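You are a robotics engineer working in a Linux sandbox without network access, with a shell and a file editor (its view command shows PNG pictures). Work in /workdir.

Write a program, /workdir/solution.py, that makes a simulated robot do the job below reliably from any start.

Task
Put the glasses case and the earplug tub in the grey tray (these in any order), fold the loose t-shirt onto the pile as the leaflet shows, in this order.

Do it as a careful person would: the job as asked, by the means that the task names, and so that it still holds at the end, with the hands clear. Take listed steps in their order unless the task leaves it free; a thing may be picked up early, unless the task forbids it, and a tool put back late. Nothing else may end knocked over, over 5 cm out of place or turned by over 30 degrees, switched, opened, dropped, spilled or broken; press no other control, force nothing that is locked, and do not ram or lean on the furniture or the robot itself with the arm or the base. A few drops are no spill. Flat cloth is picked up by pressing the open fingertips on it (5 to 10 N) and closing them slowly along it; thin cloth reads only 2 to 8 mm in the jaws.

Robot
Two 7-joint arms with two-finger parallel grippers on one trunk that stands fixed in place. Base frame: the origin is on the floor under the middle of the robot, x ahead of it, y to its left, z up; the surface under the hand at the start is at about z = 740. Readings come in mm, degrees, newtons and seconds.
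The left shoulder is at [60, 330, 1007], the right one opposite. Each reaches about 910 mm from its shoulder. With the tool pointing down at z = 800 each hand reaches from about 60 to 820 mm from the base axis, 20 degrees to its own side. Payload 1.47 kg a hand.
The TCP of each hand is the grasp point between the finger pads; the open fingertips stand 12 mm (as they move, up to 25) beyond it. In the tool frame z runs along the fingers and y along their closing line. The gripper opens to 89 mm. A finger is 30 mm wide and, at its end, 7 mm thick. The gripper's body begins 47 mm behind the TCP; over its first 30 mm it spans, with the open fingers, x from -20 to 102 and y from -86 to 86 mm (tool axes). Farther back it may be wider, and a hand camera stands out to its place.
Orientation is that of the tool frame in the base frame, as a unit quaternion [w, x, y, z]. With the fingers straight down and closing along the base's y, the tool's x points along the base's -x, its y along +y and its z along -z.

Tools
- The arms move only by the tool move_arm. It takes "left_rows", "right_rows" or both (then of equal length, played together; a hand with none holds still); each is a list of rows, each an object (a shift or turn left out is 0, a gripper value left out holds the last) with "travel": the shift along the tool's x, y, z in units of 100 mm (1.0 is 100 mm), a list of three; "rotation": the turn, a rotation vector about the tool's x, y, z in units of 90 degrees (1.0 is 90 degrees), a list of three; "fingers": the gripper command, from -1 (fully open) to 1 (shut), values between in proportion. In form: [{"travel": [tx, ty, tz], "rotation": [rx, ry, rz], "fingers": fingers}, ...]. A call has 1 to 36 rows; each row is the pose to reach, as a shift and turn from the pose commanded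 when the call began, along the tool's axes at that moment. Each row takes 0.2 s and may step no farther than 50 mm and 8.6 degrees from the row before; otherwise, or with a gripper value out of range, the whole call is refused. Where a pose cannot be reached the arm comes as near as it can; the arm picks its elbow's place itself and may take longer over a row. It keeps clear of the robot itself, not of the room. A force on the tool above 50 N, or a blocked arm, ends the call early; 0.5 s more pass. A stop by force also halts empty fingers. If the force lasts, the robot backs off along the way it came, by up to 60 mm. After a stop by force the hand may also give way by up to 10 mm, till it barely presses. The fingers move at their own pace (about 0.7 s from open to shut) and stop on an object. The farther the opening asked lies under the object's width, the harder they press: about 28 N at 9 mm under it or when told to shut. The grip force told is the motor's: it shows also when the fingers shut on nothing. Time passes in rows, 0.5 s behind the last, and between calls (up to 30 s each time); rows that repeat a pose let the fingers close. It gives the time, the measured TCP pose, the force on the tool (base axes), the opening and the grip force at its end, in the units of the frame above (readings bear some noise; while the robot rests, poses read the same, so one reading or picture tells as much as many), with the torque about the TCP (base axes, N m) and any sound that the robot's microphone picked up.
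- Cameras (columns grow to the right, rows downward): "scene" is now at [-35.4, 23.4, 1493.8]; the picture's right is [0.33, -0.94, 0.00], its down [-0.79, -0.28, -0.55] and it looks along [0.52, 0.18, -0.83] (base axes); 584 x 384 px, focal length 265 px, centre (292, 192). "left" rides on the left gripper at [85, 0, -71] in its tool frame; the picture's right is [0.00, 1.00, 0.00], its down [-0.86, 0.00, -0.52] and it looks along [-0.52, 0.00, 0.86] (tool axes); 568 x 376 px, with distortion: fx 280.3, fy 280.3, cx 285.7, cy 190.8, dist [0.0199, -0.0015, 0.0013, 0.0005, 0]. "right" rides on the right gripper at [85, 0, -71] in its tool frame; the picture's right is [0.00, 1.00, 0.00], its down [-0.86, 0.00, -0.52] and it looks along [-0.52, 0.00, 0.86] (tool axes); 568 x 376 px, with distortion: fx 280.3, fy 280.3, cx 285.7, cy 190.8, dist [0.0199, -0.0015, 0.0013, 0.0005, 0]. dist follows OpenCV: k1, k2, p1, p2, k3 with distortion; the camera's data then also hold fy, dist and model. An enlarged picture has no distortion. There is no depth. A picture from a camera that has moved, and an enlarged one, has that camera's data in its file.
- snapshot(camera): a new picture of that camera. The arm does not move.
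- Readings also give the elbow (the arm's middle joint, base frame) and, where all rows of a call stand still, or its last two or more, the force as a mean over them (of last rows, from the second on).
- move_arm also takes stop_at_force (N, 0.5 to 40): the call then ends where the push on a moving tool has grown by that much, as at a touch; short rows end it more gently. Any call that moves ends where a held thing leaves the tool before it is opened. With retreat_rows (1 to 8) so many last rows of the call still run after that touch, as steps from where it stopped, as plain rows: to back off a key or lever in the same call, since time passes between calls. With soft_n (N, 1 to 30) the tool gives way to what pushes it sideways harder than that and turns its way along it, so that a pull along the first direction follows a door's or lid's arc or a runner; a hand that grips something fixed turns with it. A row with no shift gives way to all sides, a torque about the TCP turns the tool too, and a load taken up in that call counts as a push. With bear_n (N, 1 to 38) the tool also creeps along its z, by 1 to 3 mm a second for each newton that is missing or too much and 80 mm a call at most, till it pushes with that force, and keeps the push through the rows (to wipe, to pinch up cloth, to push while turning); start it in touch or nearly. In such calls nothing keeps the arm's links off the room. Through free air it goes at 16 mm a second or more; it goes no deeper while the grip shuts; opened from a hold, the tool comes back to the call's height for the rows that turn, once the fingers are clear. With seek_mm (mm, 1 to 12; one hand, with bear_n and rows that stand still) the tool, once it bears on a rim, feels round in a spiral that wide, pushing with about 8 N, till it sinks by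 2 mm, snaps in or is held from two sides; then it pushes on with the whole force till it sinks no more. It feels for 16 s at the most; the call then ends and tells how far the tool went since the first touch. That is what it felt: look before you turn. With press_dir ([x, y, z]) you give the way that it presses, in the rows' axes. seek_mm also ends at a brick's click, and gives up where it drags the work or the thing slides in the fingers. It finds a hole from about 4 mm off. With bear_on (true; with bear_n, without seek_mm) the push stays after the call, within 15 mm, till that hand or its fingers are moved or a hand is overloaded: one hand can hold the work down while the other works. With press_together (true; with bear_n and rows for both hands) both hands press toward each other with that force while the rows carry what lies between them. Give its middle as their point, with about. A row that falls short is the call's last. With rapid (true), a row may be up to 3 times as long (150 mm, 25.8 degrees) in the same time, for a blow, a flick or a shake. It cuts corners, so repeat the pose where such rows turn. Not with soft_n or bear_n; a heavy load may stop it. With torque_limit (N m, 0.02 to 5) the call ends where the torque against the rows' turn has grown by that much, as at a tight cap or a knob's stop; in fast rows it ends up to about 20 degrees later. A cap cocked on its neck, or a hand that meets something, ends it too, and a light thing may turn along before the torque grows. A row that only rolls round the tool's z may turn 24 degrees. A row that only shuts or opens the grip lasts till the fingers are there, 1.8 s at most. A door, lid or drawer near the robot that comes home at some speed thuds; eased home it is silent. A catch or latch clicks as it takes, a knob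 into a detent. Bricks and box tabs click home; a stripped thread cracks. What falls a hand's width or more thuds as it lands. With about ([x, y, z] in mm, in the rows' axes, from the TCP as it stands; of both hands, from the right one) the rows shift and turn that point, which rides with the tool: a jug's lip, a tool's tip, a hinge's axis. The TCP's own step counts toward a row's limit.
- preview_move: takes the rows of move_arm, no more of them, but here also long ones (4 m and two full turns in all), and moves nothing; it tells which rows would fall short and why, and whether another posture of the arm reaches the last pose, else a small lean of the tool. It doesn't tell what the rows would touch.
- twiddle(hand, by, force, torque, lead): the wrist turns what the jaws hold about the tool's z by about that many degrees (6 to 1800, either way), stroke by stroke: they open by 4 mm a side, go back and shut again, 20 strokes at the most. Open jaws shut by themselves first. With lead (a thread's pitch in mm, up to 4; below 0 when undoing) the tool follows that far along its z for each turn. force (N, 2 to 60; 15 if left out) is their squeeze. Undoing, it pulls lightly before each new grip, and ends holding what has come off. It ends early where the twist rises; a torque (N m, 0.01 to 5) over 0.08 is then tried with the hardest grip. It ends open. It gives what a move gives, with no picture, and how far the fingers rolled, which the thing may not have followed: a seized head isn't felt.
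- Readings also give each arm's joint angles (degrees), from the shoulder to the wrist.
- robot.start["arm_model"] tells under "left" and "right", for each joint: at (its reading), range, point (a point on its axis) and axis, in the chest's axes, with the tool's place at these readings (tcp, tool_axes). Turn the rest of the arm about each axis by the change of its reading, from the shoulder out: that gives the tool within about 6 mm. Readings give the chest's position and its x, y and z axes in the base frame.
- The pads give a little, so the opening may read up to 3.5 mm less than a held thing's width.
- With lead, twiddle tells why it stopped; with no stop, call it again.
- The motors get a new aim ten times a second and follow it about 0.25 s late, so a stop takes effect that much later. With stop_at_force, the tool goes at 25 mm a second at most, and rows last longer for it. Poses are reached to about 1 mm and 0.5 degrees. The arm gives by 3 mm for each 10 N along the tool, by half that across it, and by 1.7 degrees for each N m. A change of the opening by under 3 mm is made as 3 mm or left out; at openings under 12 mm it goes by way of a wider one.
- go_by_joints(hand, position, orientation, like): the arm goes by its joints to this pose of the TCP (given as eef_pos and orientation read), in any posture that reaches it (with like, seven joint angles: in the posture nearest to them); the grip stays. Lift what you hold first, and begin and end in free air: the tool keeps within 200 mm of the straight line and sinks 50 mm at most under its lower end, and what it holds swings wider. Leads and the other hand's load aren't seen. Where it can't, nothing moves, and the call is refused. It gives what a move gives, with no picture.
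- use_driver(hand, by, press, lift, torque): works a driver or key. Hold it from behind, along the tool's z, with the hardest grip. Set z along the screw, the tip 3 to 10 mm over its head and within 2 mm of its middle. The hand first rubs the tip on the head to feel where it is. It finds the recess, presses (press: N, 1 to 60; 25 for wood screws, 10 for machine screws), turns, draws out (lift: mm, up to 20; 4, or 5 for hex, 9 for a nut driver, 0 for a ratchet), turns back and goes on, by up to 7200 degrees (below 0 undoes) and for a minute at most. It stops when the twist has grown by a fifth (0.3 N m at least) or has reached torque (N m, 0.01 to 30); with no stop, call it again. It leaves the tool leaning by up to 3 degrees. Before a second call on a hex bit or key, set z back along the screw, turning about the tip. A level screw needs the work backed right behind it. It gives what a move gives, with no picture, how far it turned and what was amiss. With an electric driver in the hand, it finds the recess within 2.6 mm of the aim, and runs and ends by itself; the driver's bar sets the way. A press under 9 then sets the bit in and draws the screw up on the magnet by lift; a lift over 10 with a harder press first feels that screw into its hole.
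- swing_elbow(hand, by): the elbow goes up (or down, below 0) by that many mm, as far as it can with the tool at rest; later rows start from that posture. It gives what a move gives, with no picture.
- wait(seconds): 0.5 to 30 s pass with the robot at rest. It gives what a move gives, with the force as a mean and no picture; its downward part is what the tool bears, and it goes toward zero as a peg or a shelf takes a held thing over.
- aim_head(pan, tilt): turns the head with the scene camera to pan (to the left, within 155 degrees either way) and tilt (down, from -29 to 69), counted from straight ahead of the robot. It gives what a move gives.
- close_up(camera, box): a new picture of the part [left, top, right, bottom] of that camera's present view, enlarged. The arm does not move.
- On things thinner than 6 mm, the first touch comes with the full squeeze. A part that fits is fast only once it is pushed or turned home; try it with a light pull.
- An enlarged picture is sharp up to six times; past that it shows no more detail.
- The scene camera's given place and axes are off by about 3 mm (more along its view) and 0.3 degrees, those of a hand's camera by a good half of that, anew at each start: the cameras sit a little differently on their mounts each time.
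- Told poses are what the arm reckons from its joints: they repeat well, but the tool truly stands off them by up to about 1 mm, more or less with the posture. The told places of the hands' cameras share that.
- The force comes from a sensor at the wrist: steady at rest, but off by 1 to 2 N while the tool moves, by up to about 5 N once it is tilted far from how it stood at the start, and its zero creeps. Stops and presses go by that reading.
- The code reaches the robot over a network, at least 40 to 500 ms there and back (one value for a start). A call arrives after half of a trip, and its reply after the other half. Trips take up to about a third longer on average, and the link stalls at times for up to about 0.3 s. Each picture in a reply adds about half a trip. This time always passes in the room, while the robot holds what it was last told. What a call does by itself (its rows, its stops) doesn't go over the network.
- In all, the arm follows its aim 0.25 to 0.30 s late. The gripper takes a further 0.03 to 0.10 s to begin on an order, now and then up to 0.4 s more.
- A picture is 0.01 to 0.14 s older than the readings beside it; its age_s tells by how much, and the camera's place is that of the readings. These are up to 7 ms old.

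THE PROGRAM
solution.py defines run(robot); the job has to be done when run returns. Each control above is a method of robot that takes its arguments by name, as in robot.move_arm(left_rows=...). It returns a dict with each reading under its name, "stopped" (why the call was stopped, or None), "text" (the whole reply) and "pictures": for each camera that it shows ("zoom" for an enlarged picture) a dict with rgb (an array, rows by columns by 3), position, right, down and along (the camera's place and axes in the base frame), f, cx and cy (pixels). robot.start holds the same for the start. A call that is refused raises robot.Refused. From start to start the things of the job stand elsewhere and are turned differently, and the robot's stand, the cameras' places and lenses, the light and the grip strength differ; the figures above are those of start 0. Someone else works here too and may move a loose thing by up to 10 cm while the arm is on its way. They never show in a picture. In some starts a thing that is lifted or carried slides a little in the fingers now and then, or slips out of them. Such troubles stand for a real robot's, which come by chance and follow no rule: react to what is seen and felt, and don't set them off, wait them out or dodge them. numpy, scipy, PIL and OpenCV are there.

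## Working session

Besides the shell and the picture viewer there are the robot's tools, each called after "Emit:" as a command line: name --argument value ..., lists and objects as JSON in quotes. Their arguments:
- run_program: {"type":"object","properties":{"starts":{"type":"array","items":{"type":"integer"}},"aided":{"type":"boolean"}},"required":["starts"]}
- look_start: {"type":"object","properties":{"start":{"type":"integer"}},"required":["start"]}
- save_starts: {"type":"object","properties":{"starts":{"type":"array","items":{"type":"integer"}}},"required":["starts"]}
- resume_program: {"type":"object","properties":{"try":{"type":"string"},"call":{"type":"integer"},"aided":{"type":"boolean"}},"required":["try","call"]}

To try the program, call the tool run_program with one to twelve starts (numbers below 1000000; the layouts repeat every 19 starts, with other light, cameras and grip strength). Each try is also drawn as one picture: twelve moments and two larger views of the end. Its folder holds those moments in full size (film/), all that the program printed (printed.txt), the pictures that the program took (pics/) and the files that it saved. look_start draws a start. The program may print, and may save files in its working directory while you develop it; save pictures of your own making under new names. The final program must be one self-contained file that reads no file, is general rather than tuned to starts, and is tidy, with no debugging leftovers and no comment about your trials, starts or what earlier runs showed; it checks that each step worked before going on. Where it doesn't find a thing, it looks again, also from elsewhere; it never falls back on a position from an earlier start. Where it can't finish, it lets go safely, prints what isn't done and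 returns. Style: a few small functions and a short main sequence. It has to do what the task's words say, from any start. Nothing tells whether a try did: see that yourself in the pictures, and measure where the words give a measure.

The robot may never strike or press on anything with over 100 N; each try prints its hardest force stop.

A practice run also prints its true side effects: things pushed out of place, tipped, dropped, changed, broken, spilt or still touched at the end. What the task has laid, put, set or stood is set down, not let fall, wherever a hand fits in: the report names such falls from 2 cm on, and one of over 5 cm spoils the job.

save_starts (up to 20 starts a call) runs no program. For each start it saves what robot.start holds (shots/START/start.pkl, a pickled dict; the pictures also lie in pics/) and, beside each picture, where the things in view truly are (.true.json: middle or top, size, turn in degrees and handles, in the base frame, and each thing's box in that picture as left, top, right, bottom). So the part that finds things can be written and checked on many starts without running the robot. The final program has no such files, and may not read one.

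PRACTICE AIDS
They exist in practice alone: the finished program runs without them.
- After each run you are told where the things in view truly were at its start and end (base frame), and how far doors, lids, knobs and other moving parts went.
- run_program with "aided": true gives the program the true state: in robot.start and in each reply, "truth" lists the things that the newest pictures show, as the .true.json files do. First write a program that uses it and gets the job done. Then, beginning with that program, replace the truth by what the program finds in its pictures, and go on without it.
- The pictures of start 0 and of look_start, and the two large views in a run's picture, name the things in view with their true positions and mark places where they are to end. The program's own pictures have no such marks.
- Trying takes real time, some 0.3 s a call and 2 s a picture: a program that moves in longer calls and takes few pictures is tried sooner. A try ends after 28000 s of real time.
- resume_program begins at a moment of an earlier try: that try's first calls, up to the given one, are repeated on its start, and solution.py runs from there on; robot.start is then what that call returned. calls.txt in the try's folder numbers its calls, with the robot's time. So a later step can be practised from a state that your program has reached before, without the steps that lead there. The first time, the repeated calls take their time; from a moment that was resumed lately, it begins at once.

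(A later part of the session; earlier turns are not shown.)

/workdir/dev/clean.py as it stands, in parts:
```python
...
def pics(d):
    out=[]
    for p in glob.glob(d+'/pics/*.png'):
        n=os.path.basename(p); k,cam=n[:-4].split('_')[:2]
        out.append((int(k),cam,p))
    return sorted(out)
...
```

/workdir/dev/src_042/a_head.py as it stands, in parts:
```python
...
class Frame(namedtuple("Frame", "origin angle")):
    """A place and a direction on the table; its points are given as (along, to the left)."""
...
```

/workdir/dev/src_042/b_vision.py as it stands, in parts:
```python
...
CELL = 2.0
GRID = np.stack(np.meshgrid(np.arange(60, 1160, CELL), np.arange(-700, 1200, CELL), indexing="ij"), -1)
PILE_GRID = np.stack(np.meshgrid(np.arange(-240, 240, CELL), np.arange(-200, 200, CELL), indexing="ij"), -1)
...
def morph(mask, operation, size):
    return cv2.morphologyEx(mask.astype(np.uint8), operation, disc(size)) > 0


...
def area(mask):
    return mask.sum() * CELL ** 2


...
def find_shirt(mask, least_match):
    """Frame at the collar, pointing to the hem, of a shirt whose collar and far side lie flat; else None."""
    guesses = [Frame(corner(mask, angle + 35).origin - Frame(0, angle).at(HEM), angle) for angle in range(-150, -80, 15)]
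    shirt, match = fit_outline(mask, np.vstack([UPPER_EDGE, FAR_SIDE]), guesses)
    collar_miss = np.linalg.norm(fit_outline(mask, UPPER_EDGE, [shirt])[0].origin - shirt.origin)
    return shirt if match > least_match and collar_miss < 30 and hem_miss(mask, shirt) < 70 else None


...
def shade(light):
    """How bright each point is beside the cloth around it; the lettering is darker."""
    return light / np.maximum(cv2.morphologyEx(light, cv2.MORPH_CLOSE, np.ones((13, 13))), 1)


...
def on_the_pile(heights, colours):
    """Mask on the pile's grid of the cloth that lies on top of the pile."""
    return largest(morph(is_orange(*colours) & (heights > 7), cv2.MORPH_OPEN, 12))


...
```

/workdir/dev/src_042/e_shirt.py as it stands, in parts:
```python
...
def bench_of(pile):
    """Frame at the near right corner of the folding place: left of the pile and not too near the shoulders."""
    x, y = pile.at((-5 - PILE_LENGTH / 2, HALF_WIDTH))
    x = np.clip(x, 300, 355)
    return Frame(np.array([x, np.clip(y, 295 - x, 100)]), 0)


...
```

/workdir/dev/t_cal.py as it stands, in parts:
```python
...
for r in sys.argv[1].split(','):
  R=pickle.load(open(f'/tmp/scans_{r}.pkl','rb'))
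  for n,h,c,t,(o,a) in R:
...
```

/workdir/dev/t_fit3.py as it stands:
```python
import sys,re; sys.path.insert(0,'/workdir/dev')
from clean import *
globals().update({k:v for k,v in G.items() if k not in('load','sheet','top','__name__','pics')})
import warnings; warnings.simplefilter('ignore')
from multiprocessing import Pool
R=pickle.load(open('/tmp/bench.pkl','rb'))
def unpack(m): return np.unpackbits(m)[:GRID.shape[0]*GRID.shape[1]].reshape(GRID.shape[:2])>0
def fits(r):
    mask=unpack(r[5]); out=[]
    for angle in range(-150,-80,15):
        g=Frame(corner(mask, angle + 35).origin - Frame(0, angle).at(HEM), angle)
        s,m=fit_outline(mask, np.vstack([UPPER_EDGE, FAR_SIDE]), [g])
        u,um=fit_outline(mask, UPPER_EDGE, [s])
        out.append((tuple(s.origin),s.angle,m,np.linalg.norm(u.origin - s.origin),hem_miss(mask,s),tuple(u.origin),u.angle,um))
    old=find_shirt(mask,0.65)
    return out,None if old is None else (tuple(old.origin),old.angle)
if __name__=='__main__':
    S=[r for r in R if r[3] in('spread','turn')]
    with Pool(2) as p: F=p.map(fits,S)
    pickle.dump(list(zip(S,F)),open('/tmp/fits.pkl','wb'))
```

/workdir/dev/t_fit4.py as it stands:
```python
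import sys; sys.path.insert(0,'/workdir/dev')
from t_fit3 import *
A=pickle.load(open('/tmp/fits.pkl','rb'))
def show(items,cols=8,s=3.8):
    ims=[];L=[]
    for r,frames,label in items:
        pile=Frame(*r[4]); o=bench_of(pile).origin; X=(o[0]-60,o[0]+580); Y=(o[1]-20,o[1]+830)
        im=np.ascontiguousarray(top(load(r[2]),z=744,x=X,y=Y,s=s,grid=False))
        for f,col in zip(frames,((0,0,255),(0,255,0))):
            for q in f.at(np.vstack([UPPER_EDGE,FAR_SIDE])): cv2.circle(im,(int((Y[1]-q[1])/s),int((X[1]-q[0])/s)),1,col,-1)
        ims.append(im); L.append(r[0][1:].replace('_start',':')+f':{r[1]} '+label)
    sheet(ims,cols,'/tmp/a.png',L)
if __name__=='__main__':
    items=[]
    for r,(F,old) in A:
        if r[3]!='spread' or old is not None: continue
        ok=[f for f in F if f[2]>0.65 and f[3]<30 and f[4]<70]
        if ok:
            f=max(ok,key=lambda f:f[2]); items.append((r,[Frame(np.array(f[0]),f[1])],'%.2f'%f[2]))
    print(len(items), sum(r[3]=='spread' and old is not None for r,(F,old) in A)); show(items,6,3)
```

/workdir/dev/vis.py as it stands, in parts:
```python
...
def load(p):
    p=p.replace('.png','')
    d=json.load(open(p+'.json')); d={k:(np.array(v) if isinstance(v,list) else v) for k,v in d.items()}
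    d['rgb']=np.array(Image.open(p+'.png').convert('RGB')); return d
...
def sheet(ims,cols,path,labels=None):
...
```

View /tmp/a.png

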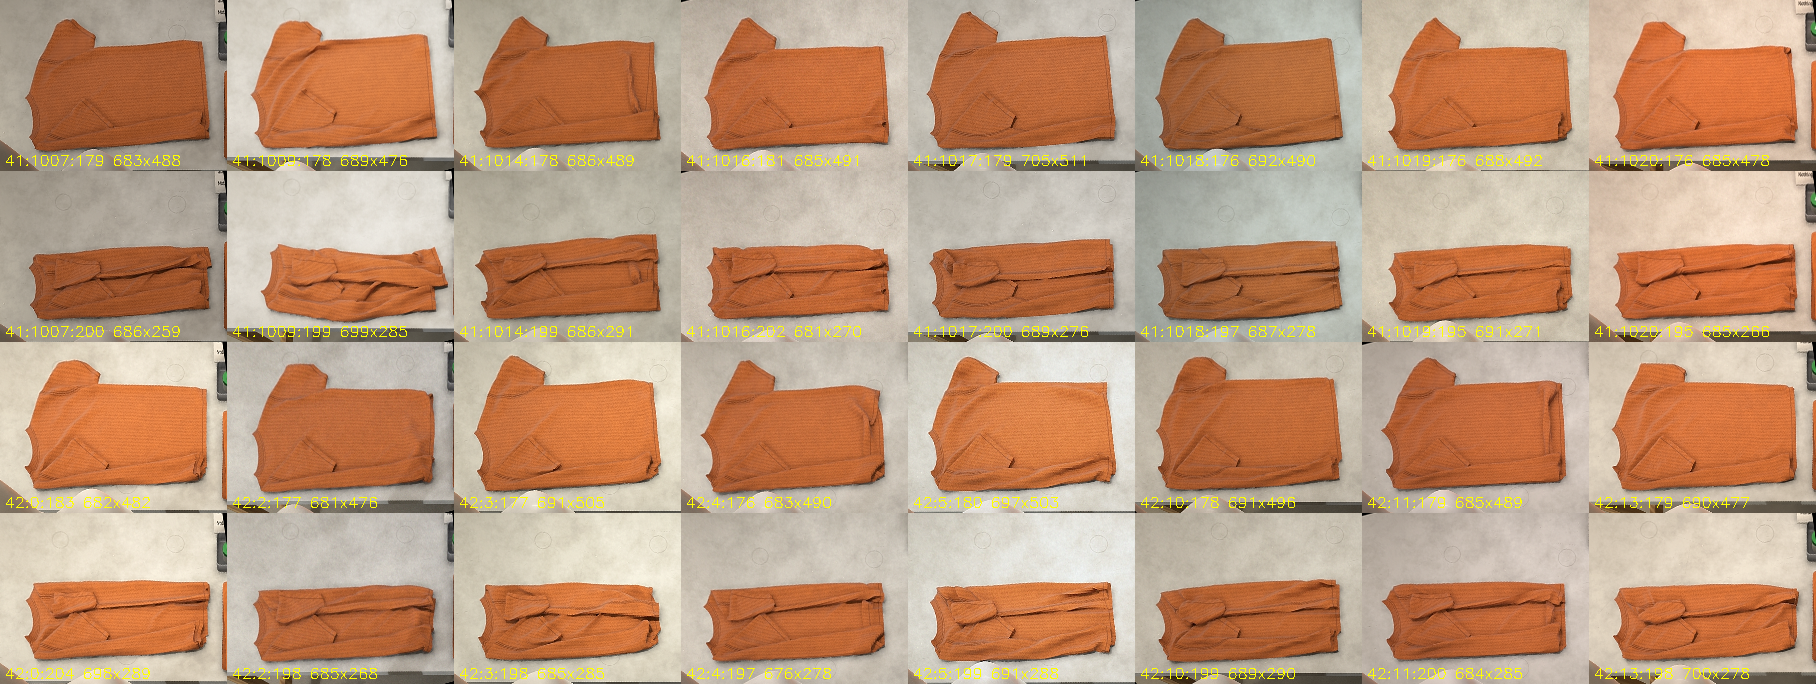

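```bash
cd /workdir; cat > /tmp/t.py <<'E'
import sys; sys.path.insert(0,'/workdir/dev')
from t_fit4 import *
ims=[];L=[]
for run in ('041','042'):
    seen=set()
    for r in R:
        if r[0].startswith(run) and r[3]=='turn' and r[0] not in seen and r[0] not in('042_start17',):
            seen.add(r[0]); pile=Frame(*r[4]); o=bench_of(pile).origin; X=(o[0]-20,o[0]+230); Y=(o[1]+20,o[1]+800)
            ims.append(top(load(r[2]),z=744,x=X,y=Y,s=1.7,grid=False)); L.append(r[0])
sheet(ims,4,'/tmp/a.png',L)
E
python3 /tmp/t.py; for s in 0 2 3 4 5 10 11 13; do awk '/> turn_over/{f=1} /> fold_far/{f=0} f&&/move_arm/{print}' runs/042_start$s/log.txt | sed -E 's/J\[[^]]*\]//g' | cut -c1-150 | sed -n '4p;7p' ; echo; done
```

```text
   141 move_arm n3 t=278.4 rt=1138 |l [728. 502. 767.] F[-1. -0.  8.] w3.5  |r [318.  84. 769.] F[-0.  0.  8.] w5.1    
   144 move_arm n35 t=290.2 rt=1284 |l [386. 722. 866.] F[-0. -0. -1.] w2.6  |r [382. 116. 934.] F[ 0.  1. -1.] w3.8    

   136 move_arm n3 t=312.2 rt=1197 |l [777. 407. 769.] F[-0. -1.  7.] w4.8  |r [370. -15. 769.] F[-1.  1.  9.] w6.3    
   139 move_arm n6 t=326.7 rt=1416 |l [375. 630. 775.] F[ 1. -2.  0.] w3.9  |r [495.  15. 782.] F[-0.  1. -0.] w4.5    

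   137 move_arm n3 t=253.7 rt=1099 |l [702. 455. 768.] F[-0.  0.  8.] w5.3  |r [300.  43. 768.] F[-1.  0.  8.] w4.8    
   140 move_arm n8 t=265.9 rt=1252 |l [321. 685. 774.] F[ 0. -1.  0.] w4.4  |r [441.  83. 782.] F[-0.  1.  0.] w4.4    

   136 move_arm n3 t=254.0 rt=1137 |l [710. 462. 766.] F[-1. -0.  8.] w4.1  |r [310.  51. 768.] F[-2.  2.  9.] w6.1    
   139 move_arm n8 t=266.8 rt=1302 |l [320. 685. 775.] F[ 0. -1.  0.] w3.1  |r [441.  84. 782.] F[0. 1. 0.] w4.1    

   136 move_arm n3 t=282.5 rt=1179 |l [711. 467. 767.] F[-2.  1.  8.] w4.0  |r [313.  48. 768.] F[-1.  1.  8.] w3.6    
   139 move_arm n35 t=296.1 rt=1353 |l [400. 684. 892.] F[-0. -0. -1.] w3.2  |r [403.  85. 964.] F[ 0.  0. -0.] w3.2    

   136 move_arm n3 t=265.5 rt=1075 |l [732. 426. 767.] F[-2. -0.  8.] w3.6  |r [330.  18. 771.] F[-2.  1.  9.] w6.5    
   139 move_arm n35 t=278.1 rt=1213 |l [416. 668. 891.] F[-0. -0. -0.] w2.7  |r [420.  75. 965.] F[-0.  0. -0.] w3.2    

   137 move_arm n3 t=283.2 rt=1179 |l [709. 460. 767.] F[-1.  0.  7.] w3.1  |r [311.  41. 768.] F[-1.  1.  9.] w4.7    
   140 move_arm n8 t=295.8 rt=1348 |l [321. 685. 775.] F[ 0. -1.  1.] w3.1  |r [439.  80. 782.] F[0. 1. 0.] w4.3    

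   135 move_arm n3 t=289.1 rt=1237 |l [738. 496. 767.] F[-0. -0.  8.] w2.9  |r [321.  90. 768.] F[-1.  2.  7.] w4.7    
   138 move_arm n35 t=301.9 rt=1408 |l [385. 726. 840.] F[ 0. -0. -0.] w2.5  |r [377. 123. 905.] F[-0.  1. -0.] w3.6    
```

View /tmp/a.png

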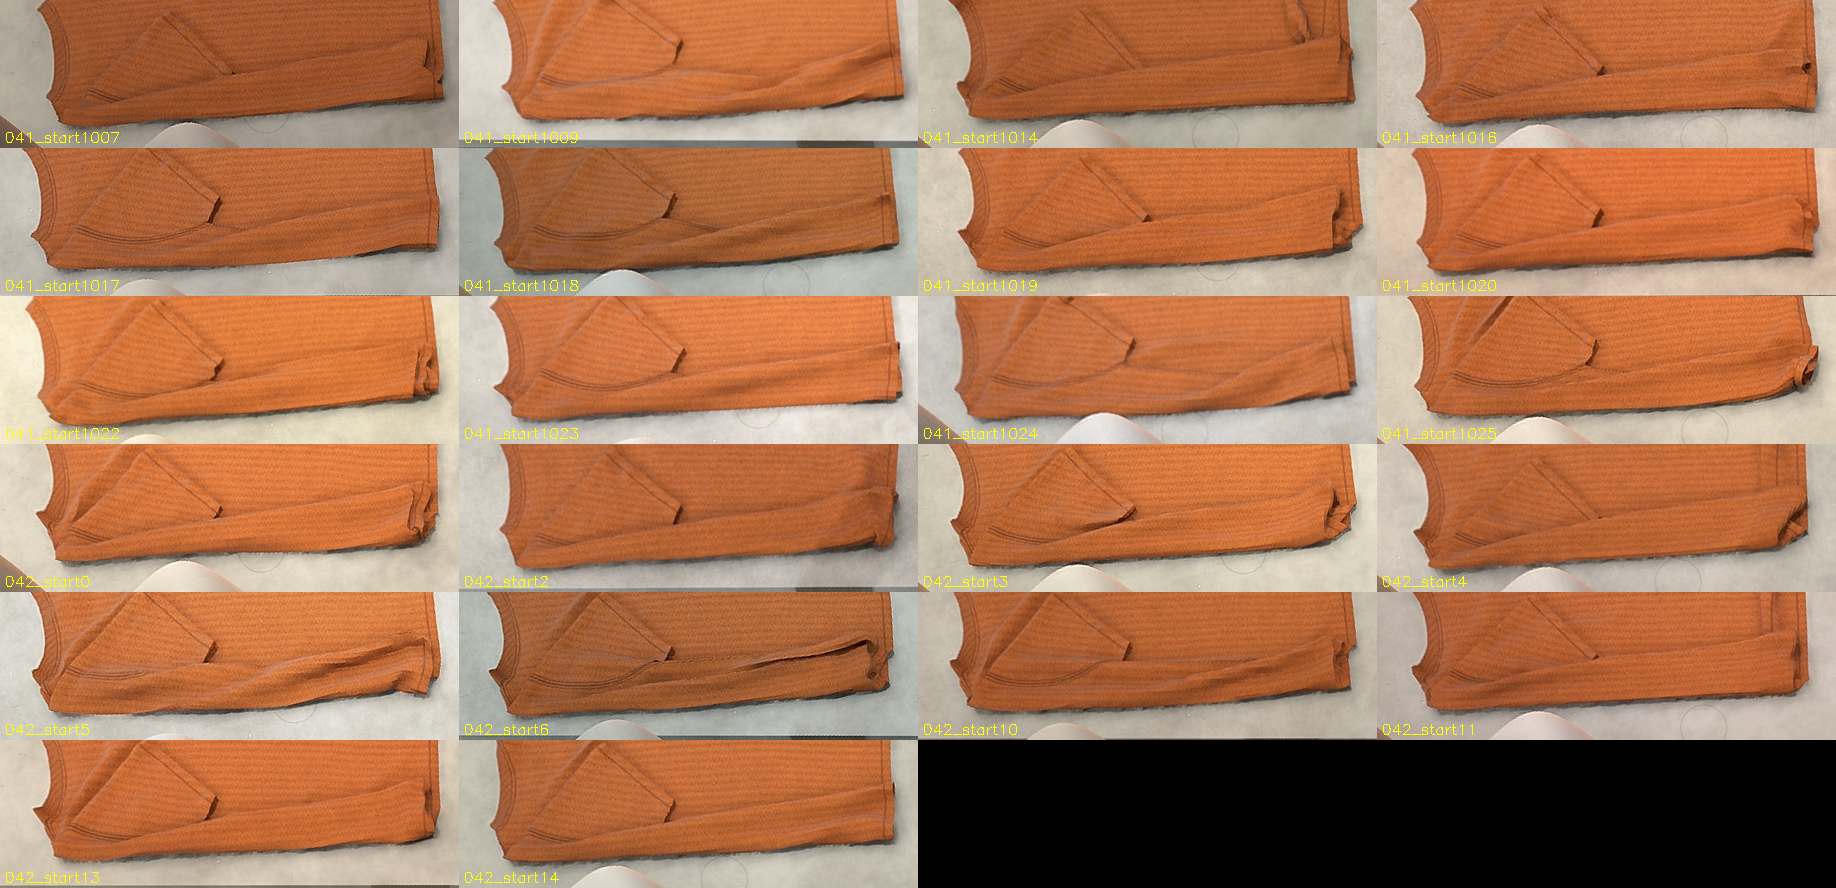

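```bash
cd /workdir; head -20 dev/pats.py; grep -h "^start" runs/0{38,39,40}*/log.txt | cut -c1-220 | head -40; ls /tmp/*scans*.pkl
```

```text
import sys,re,glob
for d in sorted(glob.glob(f'/workdir/runs/{sys.argv[1]}_start*'),key=lambda d:int(d.split('start')[-1])):
    L=open(d+'/log.txt').read().split('\n'); top=None; o=d.split('start')[-1]+': '
    for l in L:
        if m:=re.search(r"top_z': (\d+)",l): top=int(m.group(1))-779
        if l.startswith('  measures'):
            M=eval(l[10:])
            if M: o+=f"[top{top} lv{M['level']:.0f} p99 {M['peak'][1]:.0f}"+(f" e{M['ends'][0]:.0f}/{M['ends'][1]:.0f} s{M['sides'][0]:.0f}/{M['sides'][1]:.0f} ink{M['ink'][1]:.0f},{M['ink'][2]:.0f}" if first else '')+"] "; first=False
        if l.startswith('> smooth_down'): first=True; o+='\n    '
        if l.startswith('  pats'): o+=re.search(r'\(.*?\)',l).group(0).replace(' ','')+f"x{l.count('[')-1} "
    print(o)
start 0 {'u': 142, 'span': 612, 'over': 45, 'back': 108, 'pull': 6, 'far_u': 275, 'take': (28, 10), 'taut': 24, 'hem_taut': 8, 'reach': 66, 'low': 22, 'stereo': 1, 'rows': 10, 'force': 8, 'hi': 25, 'hd': 34, 'ht': 12, 'p
start 1 {'u': 142, 'span': 612, 'over': 45, 'back': 108, 'pull': 6, 'far_u': 275, 'take': (28, 10), 'taut': 24, 'hem_taut': 8, 'reach': 66, 'low': 22, 'stereo': 1, 'rows': 10, 'force': 8, 'hi': 25, 'hd': 34, 'ht': 12, 'p
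start 10 {'u': 142, 'span': 612, 'over': 45, 'back': 108, 'pull': 6, 'far_u': 275, 'take': (28, 10), 'taut': 24, 'hem_taut': 8, 'reach': 66, 'low': 22, 'stereo': 1, 'rows': 10, 'force': 12, 'hi': 25, 'hd': 34, 'ht': 12, 
start 13 {'u': 142, 'span': 612, 'over': 45, 'back': 108, 'pull': 6, 'far_u': 275, 'take': (28, 10), 'taut': 24, 'hem_taut': 8, 'reach': 66, 'low': 22, 'stereo': 1, 'rows': 10, 'force': 12, 'hi': 25, 'hd': 34, 'ht': 12, 
start 14 {'u': 142, 'span': 612, 'over': 45, 'back': 108, 'pull': 6, 'far_u': 275, 'take': (28, 10), 'taut': 24, 'hem_taut': 8, 'reach': 74, 'low': 22, 'stereo': 1, 'rows': 10, 'force': 8, 'hi': 25, 'hd': 34, 'ht': 12, '
start 17 {'u': 142, 'span': 612, 'over': 45, 'back': 108, 'pull': 6, 'far_u': 275, 'take': (28, 10), 'taut': 24, 'hem_taut': 8, 'reach': 66, 'low': 22, 'stereo': 1, 'rows': 10, 'force': 12, 'hi': 25, 'hd': 34, 'ht': 12, 
start 2 {'u': 142, 'span': 612, 'over': 45, 'back': 108, 'pull': 6, 'far_u': 275, 'take': (28, 10), 'taut': 24, 'hem_taut': 8, 'reach': 66, 'low': 22, 'stereo': 1, 'rows': 10, 'force': 8, 'hi': 25, 'hd': 34, 'ht': 12, 'p
start 3 {'u': 142, 'span': 612, 'over': 45, 'back': 108, 'pull': 6, 'far_u': 275, 'take': (28, 10), 'taut': 24, 'hem_taut': 8, 'reach': 66, 'low': 22, 'stereo': 1, 'rows': 10, 'force': 12, 'hi': 25, 'hd': 34, 'ht': 12, '
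start 4 {'u': 142, 'span': 612, 'over': 45, 'back': 108, 'pull': 6, 'far_u': 275, 'take': (28, 10), 'taut': 24, 'hem_taut': 8, 'reach': 74, 'low': 22, 'stereo': 1, 'rows': 10, 'force': 12, 'hi': 25, 'hd': 34, 'ht': 12, '
start 5 {'u': 142, 'span': 612, 'over': 45, 'back': 108, 'pull': 6, 'far_u': 275, 'take': (28, 10), 'taut': 24, 'hem_taut': 8, 'reach': 74, 'low': 22, 'stereo': 1, 'rows': 10, 'force': 8, 'hi': 25, 'hd': 34, 'ht': 12, 'p
start 6 {'u': 142, 'span': 612, 'over': 45, 'back': 108, 'pull': 6, 'far_u': 275, 'take': (28, 10), 'taut': 24, 'hem_taut': 8, 'reach': 66, 'low': 22, 'stereo': 1, 'rows': 10, 'force': 8, 'hi': 25, 'hd': 34, 'ht': 12, 'p
start 8 {'u': 142, 'span': 612, 'over': 45, 'back': 108, 'pull': 6, 'far_u': 275, 'take': (28, 10), 'taut': 24, 'hem_taut': 8, 'reach': 74, 'low': 22, 'stereo': 1, 'rows': 10, 'force': 8, 'hi': 25, 'hd': 34, 'ht': 12, 'p
start 0 {'taut': 24, 'hem_taut': 8, 'reach': 68, 'low': 22, 'stereo': 1, 'rows': 10, 'force': 8, 'corner_in': 12, 'time': 3600, 'pat_heading': 90, 'hd': 34, 'ht': 12, 'pd': 12, 'pt': 12, 'p_taut': 6, 'end': -10, 'drag': 
start 1 {'taut': 24, 'hem_taut': 8, 'reach': 68, 'low': 22, 'stereo': 1, 'rows': 10, 'force': 8, 'corner_in': 12, 'time': 3600, 'pat_heading': 90, 'hd': 34, 'ht': 12, 'pd': 12, 'pt': 12, 'p_taut': 6, 'end': -10, 'drag': 
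start 10 {'taut': 24, 'hem_taut': 16, 'reach': 68, 'low': 22, 'stereo': 1, 'rows': 10, 'force': 8, 'corner_in': 12, 'time': 3600, 'pat_heading': 10, 'hd': 34, 'ht': 12, 'pd': 12, 'pt': 12, 'p_taut': 6, 'end': -10, 'drag'
start 13 {'taut': 24, 'hem_taut': 8, 'reach': 68, 'low': 22, 'stereo': 1, 'rows': 10, 'force': 8, 'corner_in': 12, 'time': 3600, 'pat_heading': 90, 'hd': 34, 'ht': 12, 'pd': 12, 'pt': 12, 'p_taut': 6, 'end': -10, 'drag':
start 14 {'taut': 24, 'hem_taut': 8, 'reach': 68, 'low': 22, 'stereo': 1, 'rows': 10, 'force': 8, 'corner_in': 12, 'time': 3600, 'pat_heading': 90, 'hd': 34, 'ht': 12, 'pd': 12, 'pt': 12, 'p_taut': 14, 'end': -10, 'drag'
start 17 {'taut': 24, 'hem_taut': 16, 'reach': 68, 'low': 22, 'stereo': 1, 'rows': 10, 'force': 11, 'corner_in': 12, 'time': 3600, 'pat_heading': 10, 'hd': 34, 'ht': 12, 'pd': 12, 'pt': 12, 'p_taut': 6, 'end': -10, 'drag
start 2 {'taut': 24, 'hem_taut': 8, 'reach': 68, 'low': 22, 'stereo': 1, 'rows': 10, 'force': 8, 'corner_in': 12, 'time': 3600, 'pat_heading': 10, 'hd': 34, 'ht': 12, 'pd': 12, 'pt': 12, 'p_taut': 6, 'end': -10, 'drag': 
start 3 {'taut': 24, 'hem_taut': 8, 'reach': 68, 'low': 22, 'stereo': 1, 'rows': 10, 'force': 11, 'corner_in': 12, 'time': 3600, 'pat_heading': 90, 'hd': 34, 'ht': 12, 'pd': 12, 'pt': 12, 'p_taut': 6, 'end': -10, 'drag':
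start 4 {'taut': 24, 'hem_taut': 8, 'reach': 68, 'low': 22, 'stereo': 1, 'rows': 10, 'force': 8, 'corner_in': 12, 'time': 3600, 'pat_heading': 90, 'hd': 34, 'ht': 12, 'pd': 12, 'pt': 12, 'p_taut': 6, 'end': -10, 'drag': 
start 5 {'taut': 24, 'hem_taut': 8, 'reach': 68, 'low': 22, 'stereo': 1, 'rows': 10, 'force': 8, 'corner_in': 12, 'time': 3600, 'pat_heading': 10, 'hd': 34, 'ht': 12, 'pd': 12, 'pt': 12, 'p_taut': 6, 'end': -10, 'drag': 
start 6 {'taut': 24, 'hem_taut': 8, 'reach': 68, 'low': 22, 'stereo': 1, 'rows': 10, 'force': 8, 'corner_in': 12, 'time': 3600, 'pat_heading': 90, 'hd': 34, 'ht': 12, 'pd': 12, 'pt': 12, 'p_taut': 14, 'end': -10, 'drag':
start 8 {'taut': 24, 'hem_taut': 8, 'reach': 68, 'low': 22, 'stereo': 1, 'rows': 10, 'force': 11, 'corner_in': 12, 'time': 3600, 'pat_heading': 90, 'hd': 34, 'ht': 12, 'pd': 12, 'pt': 12, 'p_taut': 6, 'end': -10, 'drag':
start 0 {'taut': 24, 'hem_taut': 8, 'reach': 88, 'low': 22, 'stereo': 1, 'rows': 10, 'force': 8, 'corner_in': 12, 'time': 3800, 'old_path': 0, 'scramble': (10, 20), 'u': 56, 'over': 30, 'mid': 25, 'back': 125, 'hd': 34, 
start 1 {'taut': 24, 'hem_taut': 8, 'reach': 96, 'low': 22, 'stereo': 1, 'rows': 10, 'force': 8, 'corner_in': 12, 'time': 3800, 'old_path': 0, 'scramble': (-30, -60), 'u': 56, 'over': 45, 'mid': 30, 'back': 140, 'hd': 34
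start 10 {'taut': 24, 'hem_taut': 8, 'reach': 80, 'low': 22, 'stereo': 1, 'rows': 10, 'force': 8, 'corner_in': 12, 'time': 3800, 'old_path': 0, 'scramble': 0, 'u': 56, 'over': 45, 'mid': 30, 'back': 140, 'hd': 34, 'ht': 
start 13 {'taut': 24, 'hem_taut': 8, 'reach': 96, 'low': 22, 'stereo': 1, 'rows': 10, 'force': 8, 'corner_in': 12, 'time': 3800, 'old_path': 0, 'scramble': 0, 'u': 56, 'over': 20, 'mid': 35, 'back': 135, 'hd': 34, 'ht': 
start 14 {'taut': 24, 'hem_taut': 8, 'reach': 80, 'low': 22, 'stereo': 1, 'rows': 10, 'force': 8, 'corner_in': 12, 'time': 3800, 'old_path': 0, 'scramble': (0, 90), 'u': 56, 'over': 30, 'mid': 25, 'back': 125, 'hd': 34, 
start 17 {'taut': 24, 'hem_taut': 8, 'reach': 88, 'low': 22, 'stereo': 1, 'rows': 10, 'force': 8, 'corner_in': 12, 'time': 3800, 'old_path': 0, 'scramble': 0, 'u': 56, 'over': 45, 'mid': 30, 'back': 140, 'hd': 34, 'ht': 
start 2 {'taut': 24, 'hem_taut': 8, 'reach': 88, 'low': 22, 'stereo': 1, 'rows': 10, 'force': 8, 'corner_in': 12, 'time': 3800, 'old_path': 0, 'scramble': (20, -40), 'u': 56, 'over': 20, 'mid': 35, 'back': 135, 'hd': 34,
start 3 {'taut': 24, 'hem_taut': 8, 'reach': 88, 'low': 22, 'stereo': 1, 'rows': 10, 'force': 8, 'corner_in': 12, 'time': 3800, 'old_path': 0, 'scramble': 0, 'u': 56, 'over': 30, 'mid': 25, 'back': 125, 'hd': 34, 'ht': 1
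start 4 {'taut': 24, 'hem_taut': 8, 'reach': 80, 'low': 22, 'stereo': 1, 'rows': 10, 'force': 8, 'corner_in': 12, 'time': 3800, 'old_path': 0, 'scramble': (40, 50), 'u': 56, 'over': 20, 'mid': 35, 'back': 135, 'hd': 34, 
start 5 {'taut': 24, 'hem_taut': 8, 'reach': 96, 'low': 22, 'stereo': 1, 'rows': 10, 'force': 8, 'corner_in': 12, 'time': 3800, 'old_path': 0, 'scramble': (0, -90), 'u': 56, 'over': 30, 'mid': 25, 'back': 125, 'hd': 34, 
start 6 {'taut': 24, 'hem_taut': 8, 'reach': 88, 'low': 22, 'stereo': 1, 'rows': 10, 'force': 8, 'corner_in': 12, 'time': 3800, 'old_path': 0, 'scramble': (-20, 60), 'u': 56, 'over': 45, 'mid': 30, 'back': 140, 'hd': 34,
start 8 {'taut': 24, 'hem_taut': 8, 'reach': 96, 'low': 22, 'stereo': 1, 'rows': 10, 'force': 8, 'corner_in': 12, 'time': 3800, 'old_path': 0, 'scramble': (30, 0), 'u': 56, 'over': 20, 'mid': 35, 'back': 135, 'hd': 34, '
/tmp/cscans_041.pkl
/tmp/scans_037.pkl
/tmp/scans_038.pkl
/tmp/scans_039.pkl
/tmp/scans_040.pkl
/tmp/scans_042.pkl
```

```bash
cd /workdir; cat > dev/t_new.py <<'E'
import sys,pickle; sys.path.insert(0,'/workdir/dev')
from cshow import *
S=[(f'41:{s}:{k}',h,c) for s,k,h,c in pickle.load(open('/tmp/cscans_041.pkl','rb'))]
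for r in sys.argv[1].split(','): S+=[(n[1:].replace('_start',':'),h,c) for n,h,c,t,_ in pickle.load(open(f'/tmp/scans_{r}.pkl','rb'))]
def sides(top):
    out=[]
    for view in (top, top[:, ::-1], top.T):
        rows=np.flatnonzero(view.any(1)); m=np.argmax(view[rows],axis=1)*CELL
        n=len(rows); k=slice(n//8,-n//8)
        p=np.polyfit(rows[k]*CELL,m[k],1); out.append((np.degrees(np.arctan(p[0])),(np.polyval(p,rows*CELL)-m).max()))
    return np.array(out)
for n,h,c in S:
    top=on_the_pile(h,c)
    if area(top)<50000: continue
    x,y=np.moveaxis(PILE_GRID,-1,0); inner=morph(top,cv2.MORPH_ERODE,24)
    q=[[h[inner&(x>a)&(x<b)&(s*y>20)].mean() for a,b in ((-170,-40),(20,120))] for s in (1,-1)]
    sh=shade(c[0]); ink=(sh<0.8)&morph(top,cv2.MORPH_ERODE,40)&(x<50); chest=np.median(PILE_GRID[ink],0)
    neck=np.all(np.abs(PILE_GRID-chest-(112,0))<(28,45),axis=-1); s=sides(top)
    print('%-13s'%n,'slopes',s[:,0].round(0),'out',s[:,1].round(0),'near-far L %.0f R %.0f'%tuple(a-b for a,b in q),'far L %.0f R %.0f'%(q[0][1],q[1][1]),'crease %.2f'%np.percentile(sh[neck],8),'mid %.0f'%(chest[1]-(y[top].min()+y[top].max())/2), 'chest %.0f'%chest[0])
E
python3 dev/t_new.py 042 | awk -F: '{k=$1":"$2; if (k!=p || $1=="42") print; p=k}'
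```

```text
41:1007:234   slopes [ 4. -3. -1.] out [4. 6. 2.] near-far L -1 R 5 far L 31 R 28 crease 0.90 mid 14 chest 8
41:1009:511   slopes [ 3. -2.  2.] out [5. 7. 6.] near-far L 3 R 2 far L 30 R 30 crease 0.89 mid 15 chest -4
41:1014:233   slopes [-0.  1.  0.] out [6. 2. 6.] near-far L 1 R 11 far L 25 R 25 crease 0.88 mid -13 chest -14
41:1016:237   slopes [-1.  4.  3.] out [5. 2. 6.] near-far L 4 R 9 far L 30 R 28 crease 0.91 mid -6 chest 0
41:1017:235   slopes [ 6. -3. -2.] out [ 8. 16.  2.] near-far L -3 R 7 far L 25 R 17 crease 0.91 mid 25 chest -6
41:1018:231   slopes [4. 3. 1.] out [6. 4. 2.] near-far L -4 R 6 far L 24 R 17 crease 0.90 mid 8 chest -18
41:1019:229   slopes [2. 1. 2.] out [6. 3. 8.] near-far L 0 R 4 far L 28 R 28 crease 0.89 mid -1 chest -12
41:1020:229   slopes [0. 1. 4.] out [10.  3.  4.] near-far L 4 R 6 far L 30 R 25 crease 0.77 mid 15 chest 0
41:1022:233   slopes [-0.  5.  4.] out [6. 6. 4.] near-far L -1 R 3 far L 24 R 20 crease 0.89 mid 5 chest -10
41:1023:232   slopes [5. 3. 0.] out [5. 5. 4.] near-far L 0 R 6 far L 22 R 22 crease 0.92 mid -1 chest -12
41:1024:231   slopes [ 4.  1. -1.] out [6. 8. 2.] near-far L 3 R 5 far L 30 R 22 crease 0.88 mid 16 chest 2
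41:1025:233   slopes [ 2.  2. -1.] out [4. 7. 2.] near-far L 9 R 8 far L 24 R 17 crease 0.91 mid 2 chest -10
42:0:0        slopes [ 1. -1. -1.] out [10.  3.  2.] near-far L 1 R 5 far L 26 R 23 crease 0.78 mid -2 chest 12
42:0:1        slopes [ 2. -2. -3.] out [5. 5. 3.] near-far L 9 R 7 far L 25 R 25 crease 0.92 mid 28 chest -6
42:2:0        slopes [ 0.  3. -0.] out [6. 5. 2.] near-far L 1 R 10 far L 24 R 22 crease 0.75 mid 7 chest 0
42:2:1        slopes [ 2.  4. -1.] out [7. 5. 2.] near-far L 4 R 10 far L 22 R 22 crease 0.83 mid -4 chest 27
42:3:0        slopes [ 1.  7. -1.] out [3. 4. 7.] near-far L 7 R 22 far L 31 R 9 crease 0.91 mid 2 chest 20
42:3:1        slopes [ 1.  5. -1.] out [3. 2. 7.] near-far L 8 R 22 far L 31 R 11 crease 0.89 mid 4 chest 26
42:4:0        slopes [-1.  6. -2.] out [ 3.  7. 12.] near-far L 25 R 17 far L 25 R 17 crease 0.88 mid -38 chest -20
42:4:1        slopes [-1.  5. -1.] out [ 4.  6. 12.] near-far L 27 R 17 far L 23 R 15 crease 0.90 mid -21 chest -14
42:5:0        slopes [ 3.  4. -1.] out [7. 5. 2.] near-far L -9 R 8 far L 36 R 30 crease 0.91 mid 12 chest 10
42:5:1        slopes [ 3.  4. -1.] out [4. 4. 1.] near-far L -6 R 9 far L 32 R 29 crease 0.89 mid 4 chest 24
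42:10:0       slopes [ 6. -2. -2.] out [6. 5. 2.] near-far L 15 R 9 far L 26 R 25 crease 0.90 mid 15 chest 4
42:10:1       slopes [ 8. -2. -1.] out [4. 6. 2.] near-far L 16 R 8 far L 26 R 28 crease 0.90 mid 14 chest 22
42:11:0       slopes [2. 2. 0.] out [4. 3. 3.] near-far L -0 R 6 far L 31 R 29 crease 0.88 mid -3 chest -12
42:11:1       slopes [ 2.  2. -0.] out [ 7.  3. 10.] near-far L 1 R 8 far L 31 R 28 crease 0.88 mid -1 chest -2
42:13:0       slopes [ 0. -2.  3.] out [ 7.  4. 10.] near-far L 30 R 25 far L 21 R 25 crease 0.83 mid 12 chest 12
42:13:1       slopes [ 1. -2.  2.] out [ 7.  9. 10.] near-far L 30 R 25 far L 19 R 25 crease 0.89 mid 10 chest 22
```

```bash
cd /workdir; cat > /tmp/t.py <<'E'
import sys; sys.path.insert(0,'/workdir/dev')
from t_fit4 import *
FO={(r[0],r[1]):(F,old) for r,(F,old) in A}
import collections
C=collections.defaultdict(list); items=collections.defaultdict(list)
prev=None
for r in R:
    if r[3]=='spread' and prev is not None and prev[0]==r[0]:
        d='/workdir/runs/'+r[0]
        p=[p for k,cam,p in pics(d) if prev[1]<k<r[1] and cam=='left'][0]; m=load(p)
        tcp=m['position']+m['along']*(m['position'][2]-744)/-m['along'][2]
        mask=unpack(prev[5]); pts=GRID[mask]; c=pts.mean(0)
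        pick='right' if tcp[1]<pts[:,1].min()+130 else 'far'
        if prev[3]=='spread':
            mm=np.roll(mask[:,::-1],int((820-500)/2),axis=1)
            cls='mirrored' if find_shirt(mm,0.65) is not None else 'T' if area(mask)>215000 else 'odd'
        else: cls=prev[3]
        C[cls,pick].append(FO[r[0],r[1]][1] is not None); items[cls,pick].append((prev,r))
    prev=r
for k,v in sorted(C.items()): print(k,sum(v),len(v))
pickle.dump(dict(items),open('/tmp/trans.pkl','wb'))
E
time python3 /tmp/t.py
```

```text
('T', 'far') 2 10
('T', 'right') 4 8
('mirrored', 'far') 4 14
('odd', 'far') 18 43
('odd', 'right') 1 17
('other', 'far') 7 42
('other', 'right') 3 27
real	0m8.956s
user	0m8.612s
sys	0m0.133s
```

```bash
cd /workdir; cat > /tmp/t.py <<'E'
import sys; sys.path.insert(0,'/workdir/dev')
from t_fit4 import *
T=pickle.load(open('/tmp/trans.pkl','rb'))
items=[]
for key in eval(sys.argv[1]):
    for a,b in T[key][:int(sys.argv[2])]:
        items+= [(a,[],''),(b,[],'>')]
show(items,12,5.6)
E
python3 /tmp/t.py "[('mirrored','far'),('T','right'),('T','far'),('odd','right')]" 14
```

```text
(no output)
```

View /tmp/a.png

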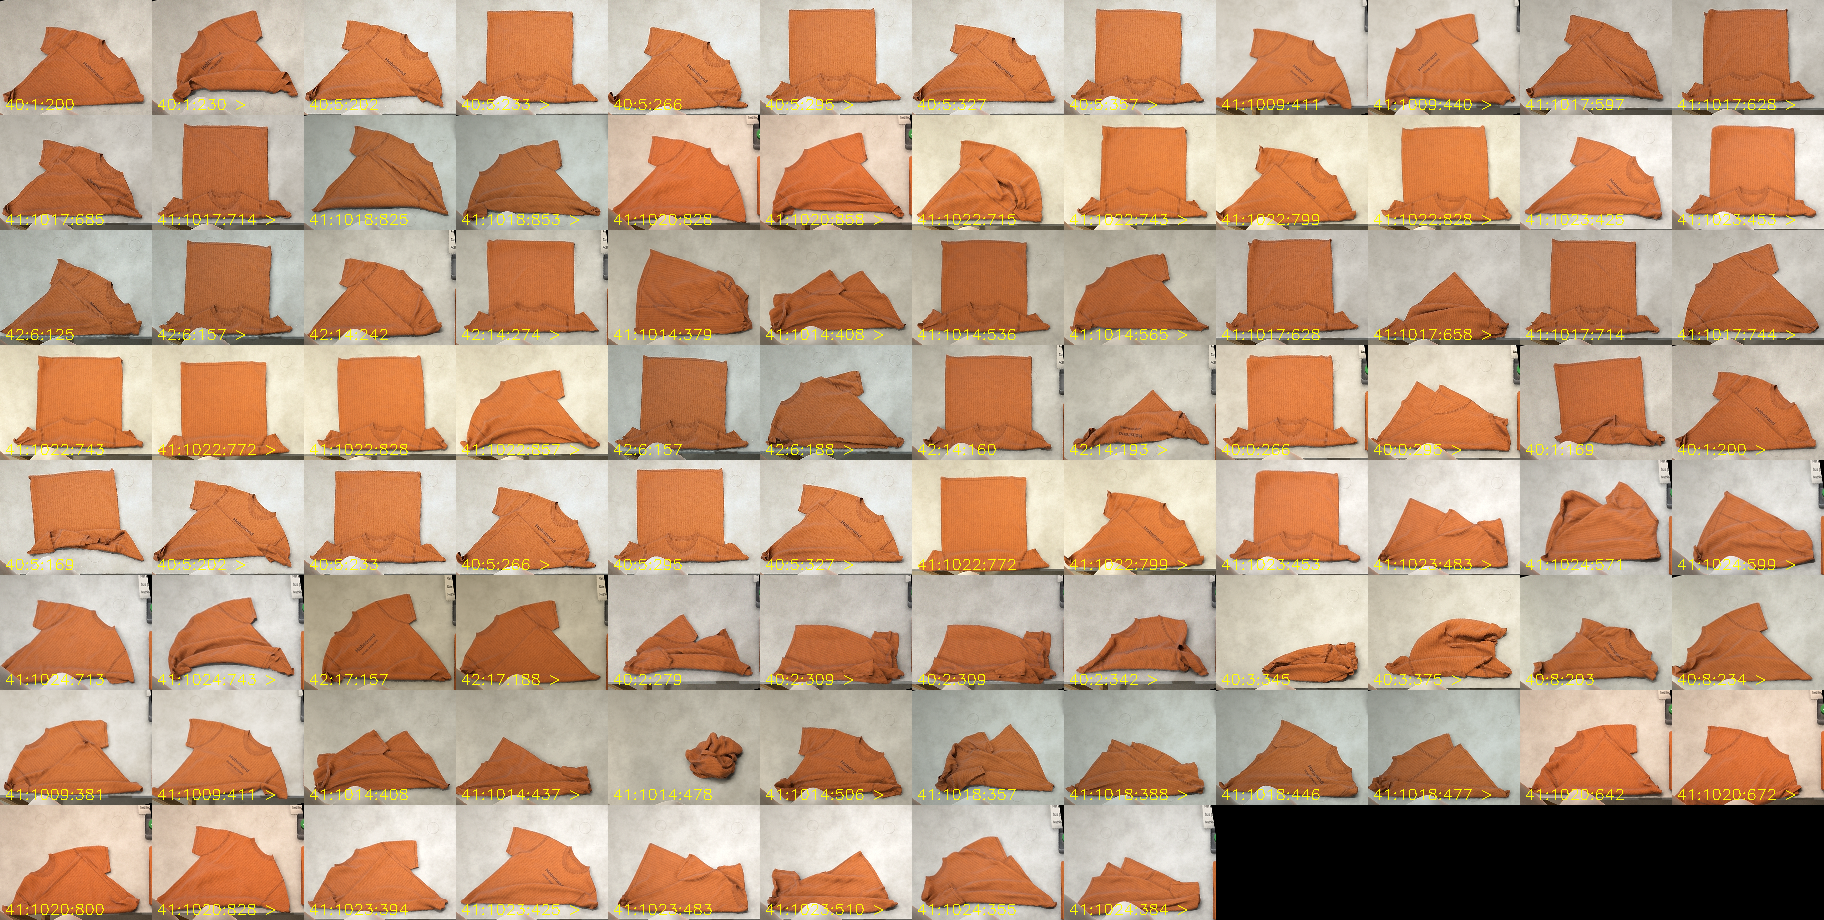

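```bash
cd /workdir; cat > /tmp/t.py <<'E'
import sys; sys.path.insert(0,'/workdir/dev')
from t_fit4 import *
items=[]; prev=None; first=set()
for r in R:
    if r[3]=='turn' and prev[0]==r[0]:
        if r[0] in first or r[1]>200: items+=[(prev,[],''),(r,[],'>')]
        first.add(r[0])
    prev=r
print(len(items)//2)
show(items,10,4.6)
E
python3 /tmp/t.py
```

```text
55
```

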